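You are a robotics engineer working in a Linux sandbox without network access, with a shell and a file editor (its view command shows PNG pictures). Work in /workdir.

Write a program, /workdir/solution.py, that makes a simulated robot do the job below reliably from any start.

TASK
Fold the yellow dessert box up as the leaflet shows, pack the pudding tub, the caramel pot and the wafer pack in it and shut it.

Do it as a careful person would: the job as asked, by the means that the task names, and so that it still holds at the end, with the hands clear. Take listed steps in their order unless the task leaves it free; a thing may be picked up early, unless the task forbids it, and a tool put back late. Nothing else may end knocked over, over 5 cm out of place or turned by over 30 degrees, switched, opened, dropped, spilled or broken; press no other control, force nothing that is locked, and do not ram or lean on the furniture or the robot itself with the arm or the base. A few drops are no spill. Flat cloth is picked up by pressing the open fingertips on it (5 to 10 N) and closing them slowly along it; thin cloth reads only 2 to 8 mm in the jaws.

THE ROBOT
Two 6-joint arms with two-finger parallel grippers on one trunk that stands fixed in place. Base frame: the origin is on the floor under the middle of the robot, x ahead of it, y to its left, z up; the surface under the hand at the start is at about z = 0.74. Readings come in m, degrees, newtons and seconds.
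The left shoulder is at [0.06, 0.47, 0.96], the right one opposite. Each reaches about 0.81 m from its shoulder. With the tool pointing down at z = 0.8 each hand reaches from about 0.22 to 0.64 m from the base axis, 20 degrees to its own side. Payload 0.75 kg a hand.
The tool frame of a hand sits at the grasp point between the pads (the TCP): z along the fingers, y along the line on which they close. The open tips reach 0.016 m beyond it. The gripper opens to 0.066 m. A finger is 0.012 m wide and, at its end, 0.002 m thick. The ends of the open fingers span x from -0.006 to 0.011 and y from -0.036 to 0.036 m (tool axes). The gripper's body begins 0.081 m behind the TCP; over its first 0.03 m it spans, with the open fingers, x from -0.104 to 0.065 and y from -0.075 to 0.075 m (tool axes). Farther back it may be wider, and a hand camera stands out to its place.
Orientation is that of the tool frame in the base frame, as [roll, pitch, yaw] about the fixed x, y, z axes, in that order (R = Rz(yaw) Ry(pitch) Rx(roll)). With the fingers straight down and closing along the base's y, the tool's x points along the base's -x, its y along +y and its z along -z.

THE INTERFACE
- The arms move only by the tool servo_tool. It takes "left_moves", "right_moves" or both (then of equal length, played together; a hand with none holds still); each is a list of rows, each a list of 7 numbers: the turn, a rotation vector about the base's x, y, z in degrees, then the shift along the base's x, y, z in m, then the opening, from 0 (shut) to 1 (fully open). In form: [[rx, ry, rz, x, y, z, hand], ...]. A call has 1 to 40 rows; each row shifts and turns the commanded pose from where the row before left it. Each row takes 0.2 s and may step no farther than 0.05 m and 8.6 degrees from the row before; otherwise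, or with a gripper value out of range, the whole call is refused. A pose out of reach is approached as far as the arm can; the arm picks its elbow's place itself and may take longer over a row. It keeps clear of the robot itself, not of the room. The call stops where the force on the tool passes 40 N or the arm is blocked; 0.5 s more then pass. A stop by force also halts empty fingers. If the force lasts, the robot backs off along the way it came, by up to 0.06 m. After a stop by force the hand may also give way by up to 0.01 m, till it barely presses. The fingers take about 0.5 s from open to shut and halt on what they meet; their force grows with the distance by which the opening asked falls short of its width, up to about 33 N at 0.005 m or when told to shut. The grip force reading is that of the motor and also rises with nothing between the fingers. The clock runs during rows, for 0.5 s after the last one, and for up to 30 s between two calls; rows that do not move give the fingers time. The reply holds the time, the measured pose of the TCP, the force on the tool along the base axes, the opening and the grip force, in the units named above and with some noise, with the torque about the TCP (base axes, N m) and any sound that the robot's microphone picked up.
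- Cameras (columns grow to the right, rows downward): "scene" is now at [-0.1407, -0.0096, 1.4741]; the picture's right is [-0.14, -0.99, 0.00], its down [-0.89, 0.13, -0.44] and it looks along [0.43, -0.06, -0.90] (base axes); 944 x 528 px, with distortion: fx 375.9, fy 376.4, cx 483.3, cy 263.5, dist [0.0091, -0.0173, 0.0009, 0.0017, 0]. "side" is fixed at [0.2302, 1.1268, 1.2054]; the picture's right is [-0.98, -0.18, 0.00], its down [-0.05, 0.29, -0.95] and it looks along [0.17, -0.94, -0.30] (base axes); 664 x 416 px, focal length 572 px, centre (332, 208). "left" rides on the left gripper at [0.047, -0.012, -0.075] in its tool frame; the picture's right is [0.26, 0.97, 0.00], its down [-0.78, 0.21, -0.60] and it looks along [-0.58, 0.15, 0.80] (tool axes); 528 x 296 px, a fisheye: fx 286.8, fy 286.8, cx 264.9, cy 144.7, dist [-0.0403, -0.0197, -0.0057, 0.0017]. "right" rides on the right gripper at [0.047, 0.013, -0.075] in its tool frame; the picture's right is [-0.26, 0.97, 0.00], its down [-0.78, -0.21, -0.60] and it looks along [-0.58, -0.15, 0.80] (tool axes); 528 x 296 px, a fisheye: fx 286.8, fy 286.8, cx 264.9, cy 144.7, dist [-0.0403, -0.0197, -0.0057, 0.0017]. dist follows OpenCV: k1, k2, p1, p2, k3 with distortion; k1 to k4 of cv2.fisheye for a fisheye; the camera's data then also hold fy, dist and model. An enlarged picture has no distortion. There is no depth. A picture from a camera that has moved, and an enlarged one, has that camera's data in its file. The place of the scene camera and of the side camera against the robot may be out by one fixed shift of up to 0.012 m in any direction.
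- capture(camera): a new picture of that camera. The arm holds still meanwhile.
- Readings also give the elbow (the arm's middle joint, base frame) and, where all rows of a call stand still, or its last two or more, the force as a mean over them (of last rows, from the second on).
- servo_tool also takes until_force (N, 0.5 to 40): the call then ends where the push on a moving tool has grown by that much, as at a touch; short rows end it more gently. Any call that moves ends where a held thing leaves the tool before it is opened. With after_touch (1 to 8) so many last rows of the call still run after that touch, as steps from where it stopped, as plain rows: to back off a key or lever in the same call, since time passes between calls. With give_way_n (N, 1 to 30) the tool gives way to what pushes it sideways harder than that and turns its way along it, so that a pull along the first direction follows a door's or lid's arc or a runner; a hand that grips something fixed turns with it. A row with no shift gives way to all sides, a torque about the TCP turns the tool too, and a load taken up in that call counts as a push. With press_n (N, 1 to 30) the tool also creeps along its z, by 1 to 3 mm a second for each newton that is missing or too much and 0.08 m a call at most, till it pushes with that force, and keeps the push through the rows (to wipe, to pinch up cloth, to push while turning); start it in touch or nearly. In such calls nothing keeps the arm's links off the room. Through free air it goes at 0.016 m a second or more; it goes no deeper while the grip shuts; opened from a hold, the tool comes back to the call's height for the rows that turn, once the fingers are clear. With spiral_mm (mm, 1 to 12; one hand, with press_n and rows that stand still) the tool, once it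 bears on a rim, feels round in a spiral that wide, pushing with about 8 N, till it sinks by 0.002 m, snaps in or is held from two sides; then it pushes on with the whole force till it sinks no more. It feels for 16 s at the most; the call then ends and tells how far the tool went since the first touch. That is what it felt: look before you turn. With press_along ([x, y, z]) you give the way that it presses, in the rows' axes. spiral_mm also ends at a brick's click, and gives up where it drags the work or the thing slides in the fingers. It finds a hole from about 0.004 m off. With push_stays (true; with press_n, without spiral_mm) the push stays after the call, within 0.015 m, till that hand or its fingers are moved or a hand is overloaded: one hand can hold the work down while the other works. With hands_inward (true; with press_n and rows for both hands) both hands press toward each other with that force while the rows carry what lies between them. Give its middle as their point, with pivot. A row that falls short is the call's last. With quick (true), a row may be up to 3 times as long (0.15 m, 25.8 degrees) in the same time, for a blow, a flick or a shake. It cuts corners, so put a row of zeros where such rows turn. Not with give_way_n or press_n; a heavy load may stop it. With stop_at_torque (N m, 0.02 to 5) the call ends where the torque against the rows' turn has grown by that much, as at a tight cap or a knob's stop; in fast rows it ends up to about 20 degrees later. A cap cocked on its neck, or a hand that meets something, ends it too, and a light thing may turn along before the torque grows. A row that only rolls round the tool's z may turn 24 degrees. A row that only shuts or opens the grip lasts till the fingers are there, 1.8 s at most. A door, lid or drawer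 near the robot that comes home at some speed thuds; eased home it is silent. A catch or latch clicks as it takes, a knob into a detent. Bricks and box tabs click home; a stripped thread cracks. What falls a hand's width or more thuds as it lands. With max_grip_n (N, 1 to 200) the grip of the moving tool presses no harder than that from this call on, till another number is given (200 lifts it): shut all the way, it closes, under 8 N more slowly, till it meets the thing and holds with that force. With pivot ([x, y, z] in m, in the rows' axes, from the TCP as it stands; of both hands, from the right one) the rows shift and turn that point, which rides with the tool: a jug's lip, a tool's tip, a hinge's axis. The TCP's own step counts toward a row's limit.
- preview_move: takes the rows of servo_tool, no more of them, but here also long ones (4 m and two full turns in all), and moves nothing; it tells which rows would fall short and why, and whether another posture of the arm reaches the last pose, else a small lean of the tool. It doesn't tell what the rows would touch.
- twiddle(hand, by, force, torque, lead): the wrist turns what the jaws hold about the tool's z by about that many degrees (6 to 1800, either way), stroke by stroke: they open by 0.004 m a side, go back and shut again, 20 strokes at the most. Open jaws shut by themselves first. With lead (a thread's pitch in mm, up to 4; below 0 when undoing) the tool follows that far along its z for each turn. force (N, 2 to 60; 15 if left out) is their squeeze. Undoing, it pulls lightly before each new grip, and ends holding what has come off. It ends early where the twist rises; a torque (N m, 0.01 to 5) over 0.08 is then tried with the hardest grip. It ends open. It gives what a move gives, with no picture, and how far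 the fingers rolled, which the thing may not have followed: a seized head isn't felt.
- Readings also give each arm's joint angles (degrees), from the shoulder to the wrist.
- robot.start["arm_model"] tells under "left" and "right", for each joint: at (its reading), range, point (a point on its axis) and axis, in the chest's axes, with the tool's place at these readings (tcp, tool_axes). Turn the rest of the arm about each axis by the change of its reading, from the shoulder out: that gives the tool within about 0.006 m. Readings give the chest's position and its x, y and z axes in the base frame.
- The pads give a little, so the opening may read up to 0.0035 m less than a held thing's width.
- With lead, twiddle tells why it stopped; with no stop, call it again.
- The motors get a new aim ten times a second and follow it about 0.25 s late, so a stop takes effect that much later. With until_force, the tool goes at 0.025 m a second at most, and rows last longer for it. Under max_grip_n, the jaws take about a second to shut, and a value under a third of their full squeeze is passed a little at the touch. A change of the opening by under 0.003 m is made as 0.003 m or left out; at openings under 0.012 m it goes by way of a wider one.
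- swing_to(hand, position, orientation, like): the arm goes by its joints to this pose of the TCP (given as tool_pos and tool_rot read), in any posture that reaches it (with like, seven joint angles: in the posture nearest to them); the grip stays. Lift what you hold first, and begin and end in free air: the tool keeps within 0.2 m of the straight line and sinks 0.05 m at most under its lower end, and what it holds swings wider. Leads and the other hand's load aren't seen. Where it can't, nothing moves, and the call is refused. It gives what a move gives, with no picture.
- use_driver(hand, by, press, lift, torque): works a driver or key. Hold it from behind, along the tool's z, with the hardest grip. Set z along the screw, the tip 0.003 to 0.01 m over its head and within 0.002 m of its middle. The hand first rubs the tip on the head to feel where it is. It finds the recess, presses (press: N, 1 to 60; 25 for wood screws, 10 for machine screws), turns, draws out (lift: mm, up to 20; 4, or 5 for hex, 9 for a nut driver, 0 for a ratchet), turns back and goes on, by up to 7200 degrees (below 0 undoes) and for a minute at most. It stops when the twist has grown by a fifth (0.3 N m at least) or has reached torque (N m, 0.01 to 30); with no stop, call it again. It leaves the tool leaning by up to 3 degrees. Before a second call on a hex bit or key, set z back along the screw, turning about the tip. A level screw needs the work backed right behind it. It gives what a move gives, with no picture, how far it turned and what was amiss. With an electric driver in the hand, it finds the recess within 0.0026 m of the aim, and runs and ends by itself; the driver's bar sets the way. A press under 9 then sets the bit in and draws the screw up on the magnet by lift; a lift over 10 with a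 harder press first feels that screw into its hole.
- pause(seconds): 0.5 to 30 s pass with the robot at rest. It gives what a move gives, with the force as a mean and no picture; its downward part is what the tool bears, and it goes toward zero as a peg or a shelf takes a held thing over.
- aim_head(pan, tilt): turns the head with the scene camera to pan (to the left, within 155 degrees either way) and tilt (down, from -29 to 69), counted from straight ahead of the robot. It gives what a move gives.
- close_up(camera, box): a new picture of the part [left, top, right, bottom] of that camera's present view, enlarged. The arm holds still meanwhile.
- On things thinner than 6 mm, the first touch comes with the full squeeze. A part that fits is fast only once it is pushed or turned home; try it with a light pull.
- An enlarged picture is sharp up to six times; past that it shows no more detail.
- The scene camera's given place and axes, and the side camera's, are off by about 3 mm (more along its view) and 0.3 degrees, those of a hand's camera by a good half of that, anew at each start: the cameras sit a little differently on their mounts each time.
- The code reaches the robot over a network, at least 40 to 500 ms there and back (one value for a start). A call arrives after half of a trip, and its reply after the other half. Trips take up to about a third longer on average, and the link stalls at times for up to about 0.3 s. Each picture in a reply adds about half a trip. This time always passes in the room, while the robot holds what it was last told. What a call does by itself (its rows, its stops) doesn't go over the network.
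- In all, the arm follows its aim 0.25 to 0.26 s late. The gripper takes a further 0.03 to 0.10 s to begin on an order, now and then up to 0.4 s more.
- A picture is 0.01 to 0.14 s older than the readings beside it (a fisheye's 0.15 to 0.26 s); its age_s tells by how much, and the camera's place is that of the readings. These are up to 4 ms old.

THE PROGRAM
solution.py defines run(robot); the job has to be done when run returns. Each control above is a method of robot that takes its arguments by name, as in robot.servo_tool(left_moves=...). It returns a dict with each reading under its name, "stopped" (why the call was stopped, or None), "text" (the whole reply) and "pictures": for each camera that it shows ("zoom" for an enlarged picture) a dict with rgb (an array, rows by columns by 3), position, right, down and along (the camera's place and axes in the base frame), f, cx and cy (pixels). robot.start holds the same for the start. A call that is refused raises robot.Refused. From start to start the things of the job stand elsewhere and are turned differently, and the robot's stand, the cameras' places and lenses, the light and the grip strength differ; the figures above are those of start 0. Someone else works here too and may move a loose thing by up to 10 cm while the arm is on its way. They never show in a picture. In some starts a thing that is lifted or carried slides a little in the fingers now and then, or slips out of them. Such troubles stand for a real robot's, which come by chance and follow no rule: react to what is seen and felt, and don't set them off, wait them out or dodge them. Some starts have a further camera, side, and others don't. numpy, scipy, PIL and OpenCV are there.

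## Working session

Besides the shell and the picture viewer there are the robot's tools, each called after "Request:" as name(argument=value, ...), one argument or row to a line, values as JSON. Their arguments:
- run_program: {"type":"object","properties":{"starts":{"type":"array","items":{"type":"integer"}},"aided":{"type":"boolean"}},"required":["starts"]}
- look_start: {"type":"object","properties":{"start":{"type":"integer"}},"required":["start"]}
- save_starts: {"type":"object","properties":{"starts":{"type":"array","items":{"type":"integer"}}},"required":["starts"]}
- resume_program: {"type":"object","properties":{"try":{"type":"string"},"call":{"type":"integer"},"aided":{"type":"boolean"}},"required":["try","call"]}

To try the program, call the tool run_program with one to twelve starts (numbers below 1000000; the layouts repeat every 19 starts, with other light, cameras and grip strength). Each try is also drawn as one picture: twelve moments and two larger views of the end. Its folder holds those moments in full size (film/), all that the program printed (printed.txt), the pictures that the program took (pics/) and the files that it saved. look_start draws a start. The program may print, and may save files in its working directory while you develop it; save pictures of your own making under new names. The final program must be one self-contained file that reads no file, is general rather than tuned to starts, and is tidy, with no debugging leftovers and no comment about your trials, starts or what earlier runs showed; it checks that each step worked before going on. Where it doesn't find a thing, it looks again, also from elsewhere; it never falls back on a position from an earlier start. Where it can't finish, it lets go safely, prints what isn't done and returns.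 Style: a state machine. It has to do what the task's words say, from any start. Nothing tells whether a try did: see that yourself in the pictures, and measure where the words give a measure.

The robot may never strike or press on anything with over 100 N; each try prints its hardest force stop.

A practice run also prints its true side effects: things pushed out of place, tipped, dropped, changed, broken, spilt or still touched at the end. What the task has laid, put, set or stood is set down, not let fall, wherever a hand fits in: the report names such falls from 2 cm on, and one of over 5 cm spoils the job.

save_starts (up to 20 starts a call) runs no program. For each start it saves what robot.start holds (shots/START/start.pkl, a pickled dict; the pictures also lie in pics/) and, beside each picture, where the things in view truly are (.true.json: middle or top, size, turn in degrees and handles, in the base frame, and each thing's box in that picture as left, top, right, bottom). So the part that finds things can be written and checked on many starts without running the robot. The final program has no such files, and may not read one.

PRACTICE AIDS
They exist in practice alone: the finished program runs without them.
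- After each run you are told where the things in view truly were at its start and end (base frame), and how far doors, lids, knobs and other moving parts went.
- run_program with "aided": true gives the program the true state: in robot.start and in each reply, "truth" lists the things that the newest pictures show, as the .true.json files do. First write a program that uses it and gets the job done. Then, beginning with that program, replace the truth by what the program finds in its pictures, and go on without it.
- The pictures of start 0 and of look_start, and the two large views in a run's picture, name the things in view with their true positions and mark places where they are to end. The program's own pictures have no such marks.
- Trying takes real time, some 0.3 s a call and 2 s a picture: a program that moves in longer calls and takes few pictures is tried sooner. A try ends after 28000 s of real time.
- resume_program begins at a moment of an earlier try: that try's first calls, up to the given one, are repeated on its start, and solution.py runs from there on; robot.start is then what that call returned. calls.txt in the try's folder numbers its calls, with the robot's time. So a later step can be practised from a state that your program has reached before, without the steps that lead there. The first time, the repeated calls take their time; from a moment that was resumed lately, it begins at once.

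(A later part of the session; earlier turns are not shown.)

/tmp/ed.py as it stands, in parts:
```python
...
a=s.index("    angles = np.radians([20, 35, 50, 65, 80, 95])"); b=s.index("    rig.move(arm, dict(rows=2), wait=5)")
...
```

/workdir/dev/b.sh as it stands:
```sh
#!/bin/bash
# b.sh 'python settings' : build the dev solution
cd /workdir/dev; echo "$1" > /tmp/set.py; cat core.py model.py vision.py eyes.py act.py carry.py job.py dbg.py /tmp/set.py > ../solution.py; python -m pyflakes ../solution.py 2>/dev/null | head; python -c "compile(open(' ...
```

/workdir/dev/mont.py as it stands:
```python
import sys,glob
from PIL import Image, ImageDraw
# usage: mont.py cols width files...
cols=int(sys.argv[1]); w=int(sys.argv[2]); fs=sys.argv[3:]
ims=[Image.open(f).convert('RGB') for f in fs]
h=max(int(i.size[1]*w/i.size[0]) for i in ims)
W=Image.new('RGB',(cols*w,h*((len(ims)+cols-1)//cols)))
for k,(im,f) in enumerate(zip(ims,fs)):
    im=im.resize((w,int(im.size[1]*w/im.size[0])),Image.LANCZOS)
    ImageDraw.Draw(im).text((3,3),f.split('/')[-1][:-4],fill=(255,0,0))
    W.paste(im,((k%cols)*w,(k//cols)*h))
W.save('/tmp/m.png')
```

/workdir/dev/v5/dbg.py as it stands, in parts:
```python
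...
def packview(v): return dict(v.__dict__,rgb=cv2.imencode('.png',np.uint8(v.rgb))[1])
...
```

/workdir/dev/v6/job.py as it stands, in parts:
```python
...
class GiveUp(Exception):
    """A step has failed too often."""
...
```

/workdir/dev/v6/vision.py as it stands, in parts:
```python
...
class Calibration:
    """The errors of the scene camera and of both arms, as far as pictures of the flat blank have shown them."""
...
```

```bash
cd /workdir/dev; cat core.py
```

```text
"""Fold the dessert box as the leaflet shows, pack the three things in it and shut it.

The parts of this file, in their order:
  arms      kinematics, and rows that make up for the give, friction and lag of the joints
  box       the blank, with its panels and creases
  vision    calibration on the flat blank, and the fitting of shapes to pictures
  looking   what the robot knows of the scene, and how it looks again
  folding   one routine for each fold
  carrying  taking a thing and setting it down
  job       the state machine, which looks after each step to judge whether it has worked

Places are in m in the base frame and angles in degrees, unless said otherwise. Places on the box are in mm:
u runs along the front wall, away from the robot, and v from the lid to the front wall.
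"""
import collections
import contextlib
import copy
import itertools
import re

import cv2
import numpy as np
from scipy.optimize import least_squares
from scipy.spatial import cKDTree
from scipy.spatial.transform import Rotation as Rot

X, Y, Z = np.eye(3)
TABLE_TOP, BOARD_TOP = 0.74, 0.756


class Setback(Exception):
    """A step has not gone as planned."""


def unit(v):
    v = np.asarray(v, float)
    return v / np.linalg.norm(v)


def exp_rot(v):
    return cv2.Rodrigues(np.asarray(v, float))[0]


def log_rot(R):
    return Rot.from_matrix(R).as_rotvec()


def turn(axis, degrees):
    return exp_rot(np.radians(degrees) * unit(axis))


def frame(z, y):
    """Tool axes with the fingers along z that close as nearly along y as can be."""
    z = unit(z)
    y = unit(np.asarray(y, float) - z * np.dot(y, z))
    return np.c_[np.cross(y, z), y, z]


def cross(a, b):
    return a[..., [1, 2, 0]] * b[..., [2, 0, 1]] - a[..., [2, 0, 1]] * b[..., [1, 2, 0]]


# ---- Arms ----

JOINTS = [0, 1, 3, 4, 5, 6]  # the readings of the six joints that move
STIFFNESS = np.array([43, 265, 227, 10, 37, 10.4])  # N m for each radian that a joint is off its aim
FRICTION = np.radians([0.18, 0.65, 0.39, 0.14, 0.1, 0.25])  # how far a joint stops short of its aim
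SAG = np.radians([0, -0.17, -0.16, -0.9, -0.5, 0])  # for each N m of the arm's own weight
LAG = np.array([0.05, 0, 0, 0.58, 0.08, 0.03])  # seconds by which a joint trails the quickest
MOST_TRIM = np.radians([1.2, 1, 1, 3, 2, 3])
REACH, HAND_LENGTH = 0.6, 0.216  # from the shoulder to the wrist, and from there to the TCP
FULL_GAP = 0.066
CAMERA_MOUNT = np.array([0.047, 0.0124, -0.0755])


class Chain:
    """Kinematics of one arm."""

    def __init__(self, start, hand):
        model, chest = start['arm_model'][hand], np.array(start['chest position'])
        self.home = np.radians(np.array(model['at'])[JOINTS])
        self.limits = np.radians(np.array(model['range'])[JOINTS])
        self.points = np.array(model['point'])[JOINTS] + chest
        self.axes = np.array([unit(model['axis'][i]) for i in JOINTS])
        self.skews = np.array([np.cross(np.eye(3), a) for a in self.axes])
        self.squares = self.skews @ self.skews
        self.tcp = np.array(model['tcp']) + chest
        self.tool = Rot.from_matrix(np.array(model['tool_axes']).T).as_matrix()

    def mounted(self, shift, tilt):
        """The same arm with its foot a little shifted and tilted."""
        other, R, foot = copy.copy(self), exp_rot([*tilt, 0]), self.points[0]
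        other.points, other.tcp = ((p - foot) @ R.T + foot + shift for p in (self.points, self.tcp))
        other.axes, other.tool = self.axes @ R.T, R @ self.tool
        other.skews, other.squares = R @ self.skews @ R.T, R @ self.squares @ R.T
        return other

    def links(self, q):
        """The tool's place and axes, and for each joint a point on its axis and that axis."""
        d = (q - self.home)[:, None, None]
        turns = np.eye(3) + np.sin(d) * self.skews + (1 - np.cos(d)) * self.squares
        R, t, points, axes = np.eye(3), np.zeros(3), np.empty((6, 3)), np.empty((6, 3))
        for i in range(6):
            points[i], axes[i] = R @ self.points[i] + t, R @ self.axes[i]
            R = R @ turns[i]
            t = points[i] - R @ self.points[i]
        return R @ self.tcp + t, R @ self.tool, points, axes

    def pose(self, q):
        return self.links(q)[:2]

    def solve(self, p, R, q, rounds=40):
        """Joint angles for a pose, from the guess q on, and the miss that is left."""
        for _ in range(rounds):
            p1, R1, points, axes = self.links(q)
            e = np.concatenate([p - p1, 0.2 * cv2.Rodrigues(R @ R1.T)[0].ravel()])
            if e @ e < 1e-10:
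                break
            J = np.vstack([cross(axes, p1 - points).T, 0.2 * axes.T])
            d = np.linalg.solve(J.T @ J + (1e-6 + 0.02 * (e @ e)) * np.eye(6), J.T @ e)
            q = np.clip(q + d * min(1, 0.3 / (np.abs(d).max() + 1e-12)), *self.limits.T)
        return q, np.sqrt(e @ e)

    def posture(self, p, R):
        """The joint angles for a pose, with the elbow up and the wrist bent down, and the miss."""
        x, y, _ = p - HAND_LENGTH * R[:, 2] - self.points[0]
        q = np.r_[np.arctan2(y, x) * self.axes[0, 2], 0.3, 1.3, 0, 1.3, 0]
        _, unrolled, _, axes = self.links(q)
        between = unrolled.T @ R
        q[5] = np.arctan2(between[1, 0] - between[0, 1], between[0, 0] + between[1, 1]) * (axes[5] @ unrolled[:, 2])
        found = self.solve(p, R, q, 100)
        if found[1] > 1e-4:
            found = min(found, self.solve(p, R, found[0] * [1, 1, 1, 1, 1, -1], 100), key=lambda f: f[1])
        return found

    def slack(self, p, R):
        """How much farther than a pose the arm could reach."""
        return REACH - np.linalg.norm(p - HAND_LENGTH * R[:, 2] - self.points[1])

    def within_reach(self, p, R, spare):
        """The nearest place to p that leaves the arm some slack."""
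        return p - max(spare - self.slack(p, R), 0) * unit(p - HAND_LENGTH * R[:, 2] - self.points[1])

    def give(self, q, force):
        """How far the motors' aim has to lead to bear the arm's weight and push with a force."""
        p, R, points, axes = self.links(q)
        centres = np.vstack([(points[1:5] + points[2:6]) / 2, p - 0.12 * R[:, 2]])
        weights = 9.81 * np.array([0.8, 0.32, 0.41, 0.12, 0.6])
        moments = np.array([weights[max(i - 1, 0):] @ (centres[max(i - 1, 0):] - points[i]) for i in range(6)])
        gravity = (cross(moments, -Z) * axes).sum(1)
        return SAG * gravity + (cross(p + 0.016 * R[:, 2] - points, force) * axes).sum(1) / STIFFNESS


def read_pose(reading, hand):
    return np.array(reading[hand + '_tool_pos']), Rot.from_euler('xyz', reading[hand + '_tool_rot'], degrees=True).as_matrix()


class Arm:
    """What one arm has been told, in true poses, and the rows that tell it more.

    A waypoint is a dict with any of: p and R (the tool's pose), force (with which it is to push), gap (between the fingers),
    and step or rows (how long a row may be, or how many to take). What it leaves out stays as it was.
    """

    def __init__(self, start, hand):
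        self.name = hand
        self.chain = self.nominal = Chain(start, hand)
        self.side = np.sign(self.chain.points[0, 1])
        self.mount = CAMERA_MOUNT * [1, -self.side, 1], read_pose(start, hand)[1].T @ View(start['pictures'][hand]).R
        self.offset, self.errors = np.zeros(6), np.zeros(17)
        self.gap, self.adrift, self.parked, self.load = FULL_GAP, False, False, None
        self.restart(self.chain.home)
        self.told = self.aim()[:2]

    def correct(self, errors):
        """Take on the errors of the six joints, of the foot's place and tilt, and of the camera's place and turn."""
        self.q, self.offset, self.errors = self.q + errors[:6] - self.offset, errors[:6], errors
        self.chain = self.nominal.mounted(errors[6:9], errors[9:11])
        self.p, self.R = self.chain.pose(self.q)

    def camera(self, read_joints, errors):
        """The true pose of the hand's camera."""
        p, R = self.nominal.mounted(errors[6:9], errors[9:11]).pose(read_joints + errors[:6])
        return p + R @ (self.mount[0] + errors[11:14]), R @ exp_rot(errors[14:]) @ self.mount[1]

    def restart(self, q):
        self.q, self.lead, self.trim, self.force = q, np.zeros(6), np.zeros(6), np.zeros(3)
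        self.p, self.R = self.chain.pose(q)

    def aim(self, haste=0):
        """The pose and gap to command, so that the tool truly is where it is meant to be."""
        q = self.q - self.offset + self.chain.give(self.q, self.force) + self.lead + self.trim + haste
        return *self.nominal.pose(np.clip(q, *(self.nominal.limits + [0.02, -0.02]).T)), self.gap

    def row(self, aim, limit):
        """The step from the last aim to the next, if need be in several equal parts."""
        p, R, gap = aim
        step = np.r_[np.degrees(log_rot(R @ self.told[1].T)), p - self.told[0]]
        self.told = p, R
        return step, int(max(np.linalg.norm(step[:3]) / 8.4, np.linalg.norm(step[3:]) / 0.048) / limit) + 1, gap / FULL_GAP

    def course(self, way, step, roll_step):
        """The states (joints, place, axes, force, gap) that lead through some waypoints, one for each row."""
        states, q = [], self.q
        for point in way:
            p0, R0, f0, g0 = states[-1][1:] if states else (self.p, self.R, self.force, self.gap)
            p1, R1 = np.asarray(point.get('p', p0), float), point.get('R', R0)
            p1, f1, g1 = self.chain.within_reach(p1, R1, 0.009), np.asarray(point.get('force', f0), float), point.get('gap', g0)
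            v = log_rot(R1 @ R0.T)
            n = point.get('rows') or int(max(np.linalg.norm(p1 - p0) / point.get('step', step),
                                             np.degrees(np.linalg.norm(v)) / 7,
                                             np.linalg.norm(f1 - f0) / 5) - 1e-6) + 1
            n = max(n, round(np.degrees(abs(self.chain.solve(p1, R1, q)[0][3] - q[3])) / roll_step))
            for t in np.arange(1, n + 1) / n:
                p, R = p0 + (p1 - p0) * t, exp_rot(v * t) @ R0
                q, _ = self.chain.solve(p, R, q)
                states.append((q, p, R, f0 + (f1 - f0) * t, g0 + (g1 - g0) * t))
        return states

    def aims(self, states):
        """The aims that take the arm through these states in spite of its lag and friction."""
        aims = []
        for state, following in zip(states + states[-1:], states[1:] + states[-1:] * 2):
            haste = LAG * (following[0] - self.q) / 0.4
            self.lead = np.clip(self.lead + 4 * (state[0] - self.q), -FRICTION, FRICTION)
            self.q, self.p, self.R, self.force, self.gap = state
            aims.append(self.aim(haste))
        return aims


class Rig:
    """Both arms, moved by waypoints."""

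    def __init__(self, robot):
        self.robot, self.reading, self.heard = robot, robot.start, ''
        self.left, self.right = Arm(robot.start, 'left'), Arm(robot.start, 'right')

    def call(self, tool, **arguments):
        try:
            reply = getattr(self.robot, tool)(**arguments)
        except self.robot.Refused as refusal:
            raise Setback(f'{tool} was refused: {refusal}') from None
        if 'left_tool_pos' in reply:
            self.reading = reply
        self.heard += ' '.join(re.findall(r'heard: (.*)', reply['text']))
        return reply

    def joints(self, arm):
        q = np.radians(np.array(self.reading[arm.name + '_joint angles'])[JOINTS])
        return q + arm.offset

    def pose(self, arm):
        return arm.chain.pose(self.joints(arm))

    def gap(self, arm):
        return self.reading[arm.name + '_opening']

    def regain(self, arm):
        """A call that is cut short leaves an arm's aim unknown: tell the arm anew to stay where it is."""
        q = self.joints(arm) - arm.offset + arm.chain.give(self.joints(arm), 0 * Z)
        arm.told = p, R = arm.nominal.pose(q)
        with contextlib.suppress(Setback):
            self.call('swing_to', hand=arm.name, position=p.tolist(), like=np.insert(np.degrees(q), 2, 0).tolist(),
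                      orientation=Rot.from_matrix(R).as_euler('xyz', degrees=True).tolist())
            arm.adrift = False

    def travel(self, arm, first, height=0.1):
        """Waypoints that lead up, across by the joints and down to a waypoint."""
        ends = [dict(p=arm.chain.within_reach(p + max(BOARD_TOP + height - p[2], 0) * (Z - R[:, 2]) / (1 - R[2, 2]), R, 0.015), R=R)
                for p, R in ((arm.p, arm.R), (first['p'], first['R']))]
        q0, q1 = arm.chain.solve(ends[0]['p'], arm.R, arm.q)[0], arm.chain.posture(**ends[1])[0]
        n = int(max(np.degrees(np.abs(q1 - q0)) / [6, 6, 8, 8, 10, 10])) + 1
        across = [dict(zip('pR', arm.chain.pose(q0 + (q1 - q0) * t)), rows=1) for t in np.arange(1, n + 1) / n]
        across[-1]['gap'] = first.get('gap', arm.gap)
        return [dict(ends[0], force=np.zeros(3)), *across, first]

    def go(self, arm, first, height=0.1, wait=0):
        """Go through free air to a waypoint, at some height over the board."""
        arm.trim = np.zeros(6)
        self.move(arm, *self.travel(arm, first, height), quick=True, wait=wait)

    def play(self, aims, wait=0, **options):
        """Send each arm through its aims, and go on where card has only slid out of the fingers."""
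        count, done = max(map(len, aims.values())) + wait, 0
        for arm in aims:
            arm.parked = False
        while done < count:
            rows, index = {arm: [] for arm in aims}, []
            while len(index) < 36 and done < count:
                steps = {arm: arm.row(a[min(done, len(a) - 1)], 3 if options.get('quick') else 1) for arm, a in aims.items()}
                n = max(parts for _, parts, _ in steps.values())
                for arm, (step, _, opening) in steps.items():
                    rows[arm] += [[*(step / n).tolist(), float(opening)]] * n
                index, done = index + [done] * n, done + 1
            reply = self.call('servo_tool', **{arm.name + '_moves': r for arm, r in rows.items()}, **options)
            if reply['stopped'] or 'out of reach' in reply['text']:
                why = reply['stopped'] or 'a pose was out of reach'
                aims = {arm: aims.get(arm, [arm.aim()]) for arm in (self.left, self.right)}
                for arm in aims:
                    arm.adrift = True
                    self.regain(arm)
                if 'left the tool' not in why or any(arm.load for arm in aims):
                    for arm in aims:
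                        arm.restart(self.joints(arm))
                    raise Setback(why.split('(the readings')[0])
                row = re.search(r'row (\d+)', why)
                done = index[min(int(row[1]), len(index)) - 1 if row else -1]

    def together(self, ways, step=0.03, wait=0, **options):
        """Send each arm through its waypoints; wait is a number of rows that stand still at the end."""
        roll_step = 9 if options.get('quick') else 2
        self.play({arm: arm.aims(arm.course(way, step, roll_step)) for arm, way in ways.items()}, wait, **options)

    def move(self, arm, *way, **options):
        self.together({arm: way}, **options)

    def settle(self, *arms, within=0.001, tries=3):
        """Trim the aims of arms that have come to rest off their places."""
        for _ in range(tries):
            rows = {}
            for arm in arms:
                if np.linalg.norm(self.pose(arm)[0] - arm.p) > within:
                    e = arm.q - self.joints(arm)
                    arm.trim = np.clip(arm.trim + 0.8 * e, -MOST_TRIM, MOST_TRIM)
                    arm.lead = arm.lead + 0.6 * (np.clip(arm.lead + 6 * e, -FRICTION, FRICTION) - arm.lead)
                    rows[arm] = [arm.aim()]
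            if not rows:
                break
            self.play(rows, wait=1)


def tip(side=0, gap=FULL_GAP):
    """The inner edge of a fingertip in the tool frame; side is +1 or -1, or 0 for the point between them."""
    return np.array([0.0025, side * gap / 2, 0.016])


def at(point, R, local=tip(), **more):
    """The waypoint that puts a point of the tool at a place."""
    return dict(p=np.asarray(point, float) - R @ local, R=R, **more)


def leaning(closing, towards=Z, degrees=0):
    """Fingers down, closing along a level direction, with the wrist leaning over toward another."""
    R = frame(-Z, closing)
    return turn(np.cross(Z, towards), degrees) @ R if degrees else R
```

```bash
cd /workdir/dev; P=../runs/107_start206/pics; python mont.py 4 400 $P/136_zoom.png $P/139_left.png $P/143_left.png $P/148_left.png $P/152_left.png $P/155_left.png $P/158_right.png $P/161_right.png $P/163_right.png $P/167_right.png $P/172_right.png $P/174_right.png
```

```text
(no output)
```

View /tmp/m.png

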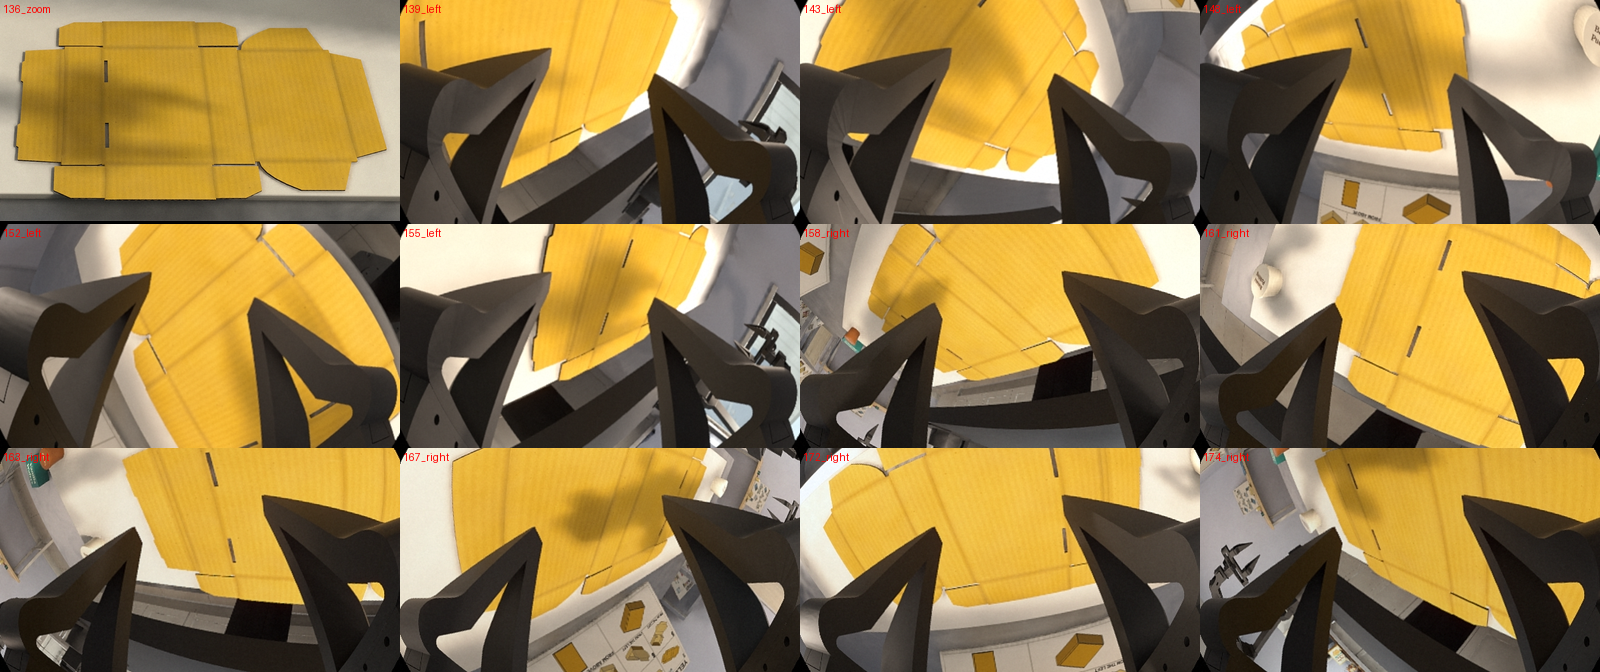

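```bash
cd /workdir/dev; cat carry.py; ls ../runs/107_start203/pics | grep png | tail -32 | tr '\n' ' '; tail -130 ../runs/107_start203/calls.txt | grep -v servo | tr '\n' ';'
```

```text
# ---- Carrying ----

# The places in the tray (u, v) in the order of packing. They leave the front of the tray free for the flap to swing into.
# To keep the fingers off what is there already, the hand is twisted by some degrees, or the last mm are slid from the front.
Slot = collections.namedtuple('Slot', 'middle twist slide')
SLOTS = {'pudding tub': Slot((-51, -4), 0, 0), 'caramel pot': Slot((-2, -24), -25, 0), 'wafer pack': Slot((47, -10), 0, 16)}


def hand_points(gap):
    """Points on the fingers and on the body of a hand, in its tool frame."""
    fingers = [(0.0025 + x * min(0.0055 + 0.34 * d, 0.027), s * (gap / 2 + y * min(0.002 + 0.37 * d, 0.021)), 0.016 - d)
               for d in np.arange(0, 0.09, 0.006) for x in (-1, -0.5, 0, 0.5, 1) for y in (0, 1) for s in (-1, 1)]
    blocks = (((-0.03, 0.035), (-0.075, 0.075), (-0.102, -0.081)), ((-0.104, -0.03), (-0.024, 0.024), (-0.15, -0.095)),
              ((0.035, 0.065), (-0.03, 0.03), (-0.1, -0.066)))
    body = [p for block in blocks for p in itertools.product(*(np.linspace(a, b, int((b - a) / 0.012) + 2) for a, b in block))]
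    return np.array(fingers + body)


class Transfer:
    """Moving one of the three things with the left hand."""

    def __init__(self, rig, name):
        self.rig, self.arm, self.name = rig, rig.left, name
        self.solid, self.place = GOODS[name], rig.goods[name]
        others = [GOODS[other].surface(place) for other, place in rig.goods.items() if other != name]
        self.obstacles = np.vstack([rig.box.surface(), *others])
        self.tree = cKDTree(self.obstacles)
        stance, self.lift = self.solid.stance(self.place.lying)
        self.righting = turn(Z, self.place.yaw) @ stance.T @ turn(Z, -self.place.yaw)
        self.hands = {gap: hand_points(gap) for gap in (min(self.solid.width + more, FULL_GAP) for more in (0.026, 0.014))}
        self.grip_point = tip() - 0.006 * Z * self.place.lying
        self.grip_height = self.solid.height / 2 if self.place.lying else 0.009

    def taking(self, R, foot=None, **more):
        foot = self.place.foot if foot is None else foot
        return at(foot + (self.lift if self.place.lying else self.grip_height) * Z, R, self.grip_point, **more)

    def putting(self, R, foot, **more):
        return at(foot + self.grip_height * Z, R, self.grip_point, **more)

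    def clearance(self, pose, gap):
        """How far, up to 0.012 m, the hand keeps from the box and the other things; 0 if it meets the board or the robot."""
        points = self.hands[gap] @ pose['R'].T + pose['p']
        ground = np.where(points[:, 0] < 0.205, 0.845, self.rig.floor(points, 0.006))
        return min(self.tree.query(points[points[:, 2] > ground + 0.012], distance_upper_bound=0.012)[0].min(), 0.012,
                   0.012 * ((points[:, 2] - ground).min() > 0.002))

    def joints(self, pose, near=None):
        """The joint angles for a pose if it is well within reach, else None."""
        chain = self.arm.chain
        if chain.slack(pose['p'], pose['R']) < 0.008:
            return None
        q, miss = chain.posture(pose['p'], pose['R']) if near is None else chain.solve(pose['p'], pose['R'], near, 100)
        return q if miss < 1e-4 and abs(q[5]) < 2.9 and abs(q[3]) < 1.6 and 0.35 < q[4] < 2.1 else None

    def grasps(self, choices):
        """Of the choices (cost, tool axes, anything), those that the hand has room and reach for, the best first."""
        choices = [(cost + 600 * max(0.04 - self.arm.chain.slack(**self.taking(R)), 0), R, more) for cost, R, more in choices]
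        rated = [(cost + 4000 * (0.012 - room) + 500 * (FULL_GAP - gap), R, gap, more) for cost, R, more in choices for gap in self.hands
                 if (room := self.clearance(self.taking(R), gap)) > 0.004]
        for _, R, gap, more in sorted(rated, key=lambda r: r[0]):
            if (q := self.joints(self.taking(R))) is not None:
                yield R, gap, q, more

    def spots(self):
        """Free places on the board or the table beyond the room that the folding takes, the nearest first."""
        rig, radius = self.rig, self.solid.radius
        spots = level_grid(np.arange(0.29, 0.56, 0.01), np.arange(rig.room() + radius + 0.012, 0.42, 0.01), 0).reshape(-1, 3)
        spots[:, 2], local = rig.floor(spots), rig.on_board(spots)
        outside = (np.abs(local) - BOARD_HALF).max(1)
        firm = (outside < -radius - 0.005) | ((local[:, 1] > BOARD_HALF[1] + 0.055) & (np.abs(local[:, 0]) < BOARD_HALF[0] - 0.02))
        free = cKDTree(self.obstacles[:, :2]).query(spots[:, :2])[0]
        brink = rig.table_end - local[:, 1]
        cost = np.linalg.norm(spots - self.place.foot, axis=1) + 0.03 * (outside > 0)
        cost += 3 * np.maximum(radius + 0.04 - free, 0) + 10 * np.maximum(radius + 0.02 - brink, 0)
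        good = firm & (brink > 0.033) & (free > radius + 0.02)
        return spots[good][cost[good].argsort()]

    def set_aside(self):
        """Stand the thing on a free spot; False if there is no way to."""
        yaw, choices = self.place.yaw, []
        for closing in range(0, 360, 15) if self.solid.round and not self.place.lying else (yaw + 90, yaw - 90):
            for lean in (45, 38, 52) if self.place.lying else (0, 12, -12, 24, -24, 34, -34, 45, -45):
                towards = turn(Z, yaw if self.place.lying else closing + 90) @ X
                choices.append((abs(lean - 45 * self.place.lying), leaning(turn(Z, closing) @ X, towards, lean), None))
        spots = self.spots()
        for R, gap, q, _ in itertools.islice(self.grasps(choices), 6):
            for spot, swivel in itertools.product(np.vstack([spots[:5], spots[5:150:5]]), (0, -30, 30, -60, 60, -90, 90)):
                end = self.putting(turn(Z, swivel) @ self.righting @ R, spot)
                if self.clearance(end, min(self.hands)) > 0.01 and self.joints(end, q) is not None:
                    self.move(R, gap, spot, end['R'])
                    return True
        return False

    def pack(self):
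        """Stand the thing in its place in the tray; False if there is no way to."""
        if self.place.lying:
            return False
        box, slot, choices = self.rig.box, SLOTS[self.name], []
        foot = box.at(*slot.middle, 3)
        for flip in 1, -1:
            R = leaning(box.along(0, flip), box.along(-1, 0), 8) if self.solid.round else leaning(box.along(-flip, 0), box.along(0, 1), 10)
            R = turn(Z, slot.twist) @ R
            if self.joints(self.putting(R, foot)) is not None:
                swivels = range(-90, 91, 15) if self.solid.round else [(self.place.yaw - box.yaw) % 180 + k for k in (-270, -90, 90)]
                choices += [(abs(swivel) / 10 + 3 * (flip < 0), turn(Z, swivel) @ R, R) for swivel in swivels if abs(swivel) < 150]
        for R, gap, q, R_end in self.grasps(choices):
            if self.joints(self.putting(R_end, foot), q) is not None:
                self.move(R, gap, foot, R_end, box.along(0, -slot.slide / 1000))
                return True
        return False

    def move(self, R, gap, foot, R_end, slide=0 * Z):
        """Take the thing and stand it at a place, or put it back if the way there is barred."""
        arm = self.arm
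        self.take(R, gap)
        origin, R = self.place.foot, arm.R
        try:
            self.carry(origin, foot - slide, R_end)
        except Setback:
            if self.holds():
                self.carry(arm.p + arm.R @ self.grip_point - self.grip_height * Z, origin, R)
            raise
        else:
            if slide.any():
                self.slide(slide)
        finally:
            self.release(-0.03 * arm.R[:, 2])
        self.rig.goods[self.name] = self.place._replace(foot=foot, lying=False, yaw=self.place.yaw + np.degrees(log_rot(R_end @ R.T)[2]))

    def holds(self):
        return self.solid.width - 0.013 < self.rig.gap(self.arm) < self.solid.width + 0.004

    def take(self, R, gap):
        """Look once more from just above the thing, and take it by its sides."""
        rig, arm = self.rig, self.arm
        over = self.height_near(self.place.foot, self.place.foot[2] + self.lift + self.solid.radius) - self.place.foot[2] + 0.015
        rig.go(arm, self.taking(R, self.place.foot + over * Z + 0.012 * R[:, 0], gap=FULL_GAP), height=0.12, wait=4)
        seen = rig.find_again(rig.hand_picture(arm), self.name, 0.012, 0.42)
        if not seen or np.linalg.norm(seen.foot - self.place.foot) > 0.012:
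            del rig.goods[self.name]
            raise Setback(f'the {self.name} is no longer where it was')
        if not self.solid.round:
            R = turn(Z, (seen.yaw - self.place.yaw + 90) % 180 - 90) @ R
        self.place = seen
        rig.move(arm, self.taking(R, seen.foot + (over - 0.012) * Z, gap=gap))
        rig.settle(arm)
        rig.move(arm, self.taking(R), step=0.012)
        rig.settle(arm, within=0.0015)
        self.grip()

    def height_near(self, point, least):
        """The top of what stands round a place."""
        near = np.linalg.norm((self.obstacles - point)[:, :2], axis=1) < self.solid.radius + 0.035
        return self.obstacles[near, 2].max(initial=least)

    def carry(self, start, end, R_end):
        """Carry the thing low, but so high over what stands in the way that it may slip a little, and set it down."""
        rig, arm, R = self.rig, self.arm, self.arm.R
        if not self.holds():
            raise Setback(f'the fingers missed the {self.name}')
        shares, swivel = np.linspace(0, 1, int(np.linalg.norm(end - start) / 0.02) + 2), log_rot(R_end @ R.T)
        feet = start + shares[:, None] * (end - start)
        heights = [self.height_near(foot, rig.floor(foot, 0.06) - 0.01) + (0.04 if self.place.lying else 0.03) for foot in feet]
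        feet[:, 2] = [max(heights[max(i - 1, 0):i + 2]) for i in range(len(feet))]
        rig.move(arm, *[self.putting(exp_rot(swivel * t) @ R, foot) for t, foot in zip(shares, feet)], step=0.022)
        rig.settle(arm)
        rig.move(arm, self.putting(R_end, end - 0.001 * Z), step=0.01, wait=1)
        rig.settle(arm, within=0.002, tries=2)

    def slide(self, way):
        """Take the thing anew by its trailing end and slide it over the floor, till the fingers are back where they were."""
        rig, arm = self.rig, self.arm
        self.release(-way)
        rig.settle(arm, within=0.002, tries=2)
        self.grip()
        rig.move(arm, dict(p=arm.p + way), step=0.004, wait=1)
        rig.settle(arm, within=0.002, tries=2)

    def grip(self):
        self.rig.move(self.arm, dict(gap=0, rows=1), wait=4, max_grip_n=5)
        self.arm.load = self.name

    def release(self, way):
        """Open the fingers a little and move them some way."""
        self.arm.load = None
        self.rig.move(self.arm, dict(gap=self.solid.width + 0.009, rows=1), dict(rows=4), dict(p=self.arm.p + way, step=0.012))
354_zoom.png 365_zoom.png 378_zoom.png 389_zoom.png 401_zoom.png 410_zoom.png 417_zoom.png 418_zoom.png 420_left.png 437_zoom.png 438_zoom.png 440_left.png 457_zoom.png 458_zoom.png 460_left.png 477_zoom.png 478_zoom.png 480_left.png 492_zoom.png 493_zoom.png 496_left.png 509_zoom.png 510_zoom.png 512_left.png 524_zoom.png 525_zoom.png 528_left.png 540_zoom.png 541_zoom.png 543_left.png 556_zoom.png 557_zoom.png 387 964.0 s close_up;388 967.1 s close_up;390 972.2 s capture;407 1003.5 s close_up;408 1006.8 s close_up;410 1011.1 s capture;426 1036.6 s close_up;427 1039.8 s close_up;429 1044.2 s capture;441 1065.4 s close_up;442 1068.5 s close_up;444 1072.9 s capture;457 1095.2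 s close_up;458 1098.2 s close_up;460 1102.4 s capture;472 1123.6 s close_up;473 1126.7 s close_up;475 1131.0 s capture;487 1152.3 s close_up;488 1155.3 s close_up;490 1159.7 s capture;503 1182.1 s close_up;504 1185.4 s close_up;
```

```bash
cd /workdir/dev; P=../runs/107_start203/pics; python mont.py 4 400 $P/458_zoom.png $P/460_left.png $P/478_zoom.png $P/480_left.png $P/493_zoom.png $P/496_left.png $P/510_zoom.png $P/512_left.png $P/525_zoom.png $P/528_left.png $P/541_zoom.png $P/557_zoom.png
```

```text
(no output)
```

View /tmp/m.png

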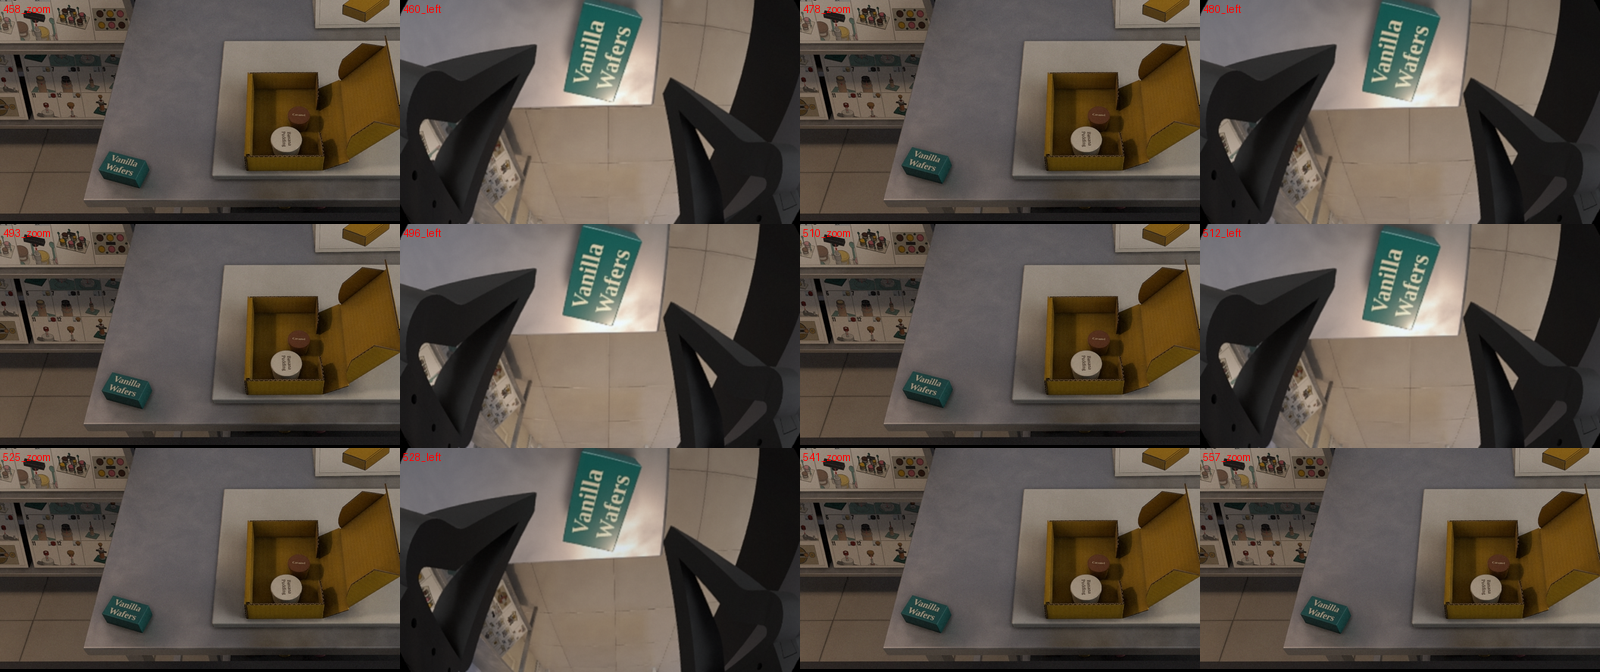

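```bash
cd /workdir/dev; cat > /tmp/cal.py <<'E'
STOP='prime_side'; MAXTRY=99
_refine=Calibration.refine
def _ref2(c,box,shots):
    d=dict(mean=c.mean.copy(),cov=c.covariance.copy(),box=box.__dict__,shots=[(a and a.name,packview(v)) for a,v in shots],arms={a.name:dict(a.__dict__,path=None,chain=a.chain.__dict__,nominal=a.nominal.__dict__) for a,_ in shots if a})
    with open('cal.pkl','ab') as f: pickle.dump(d,f)
    _ref2.n+=1
    try: return _refine(c,box,shots)
    except Setback:
        if _ref2.n>1: raise GiveUp('calibration')
        raise
_ref2.n=0
Calibration.refine=_ref2
E
./b.sh "$(cat /tmp/cal.py)"; cp /tmp/cal.py calset.py
```

```text
(no output)
```

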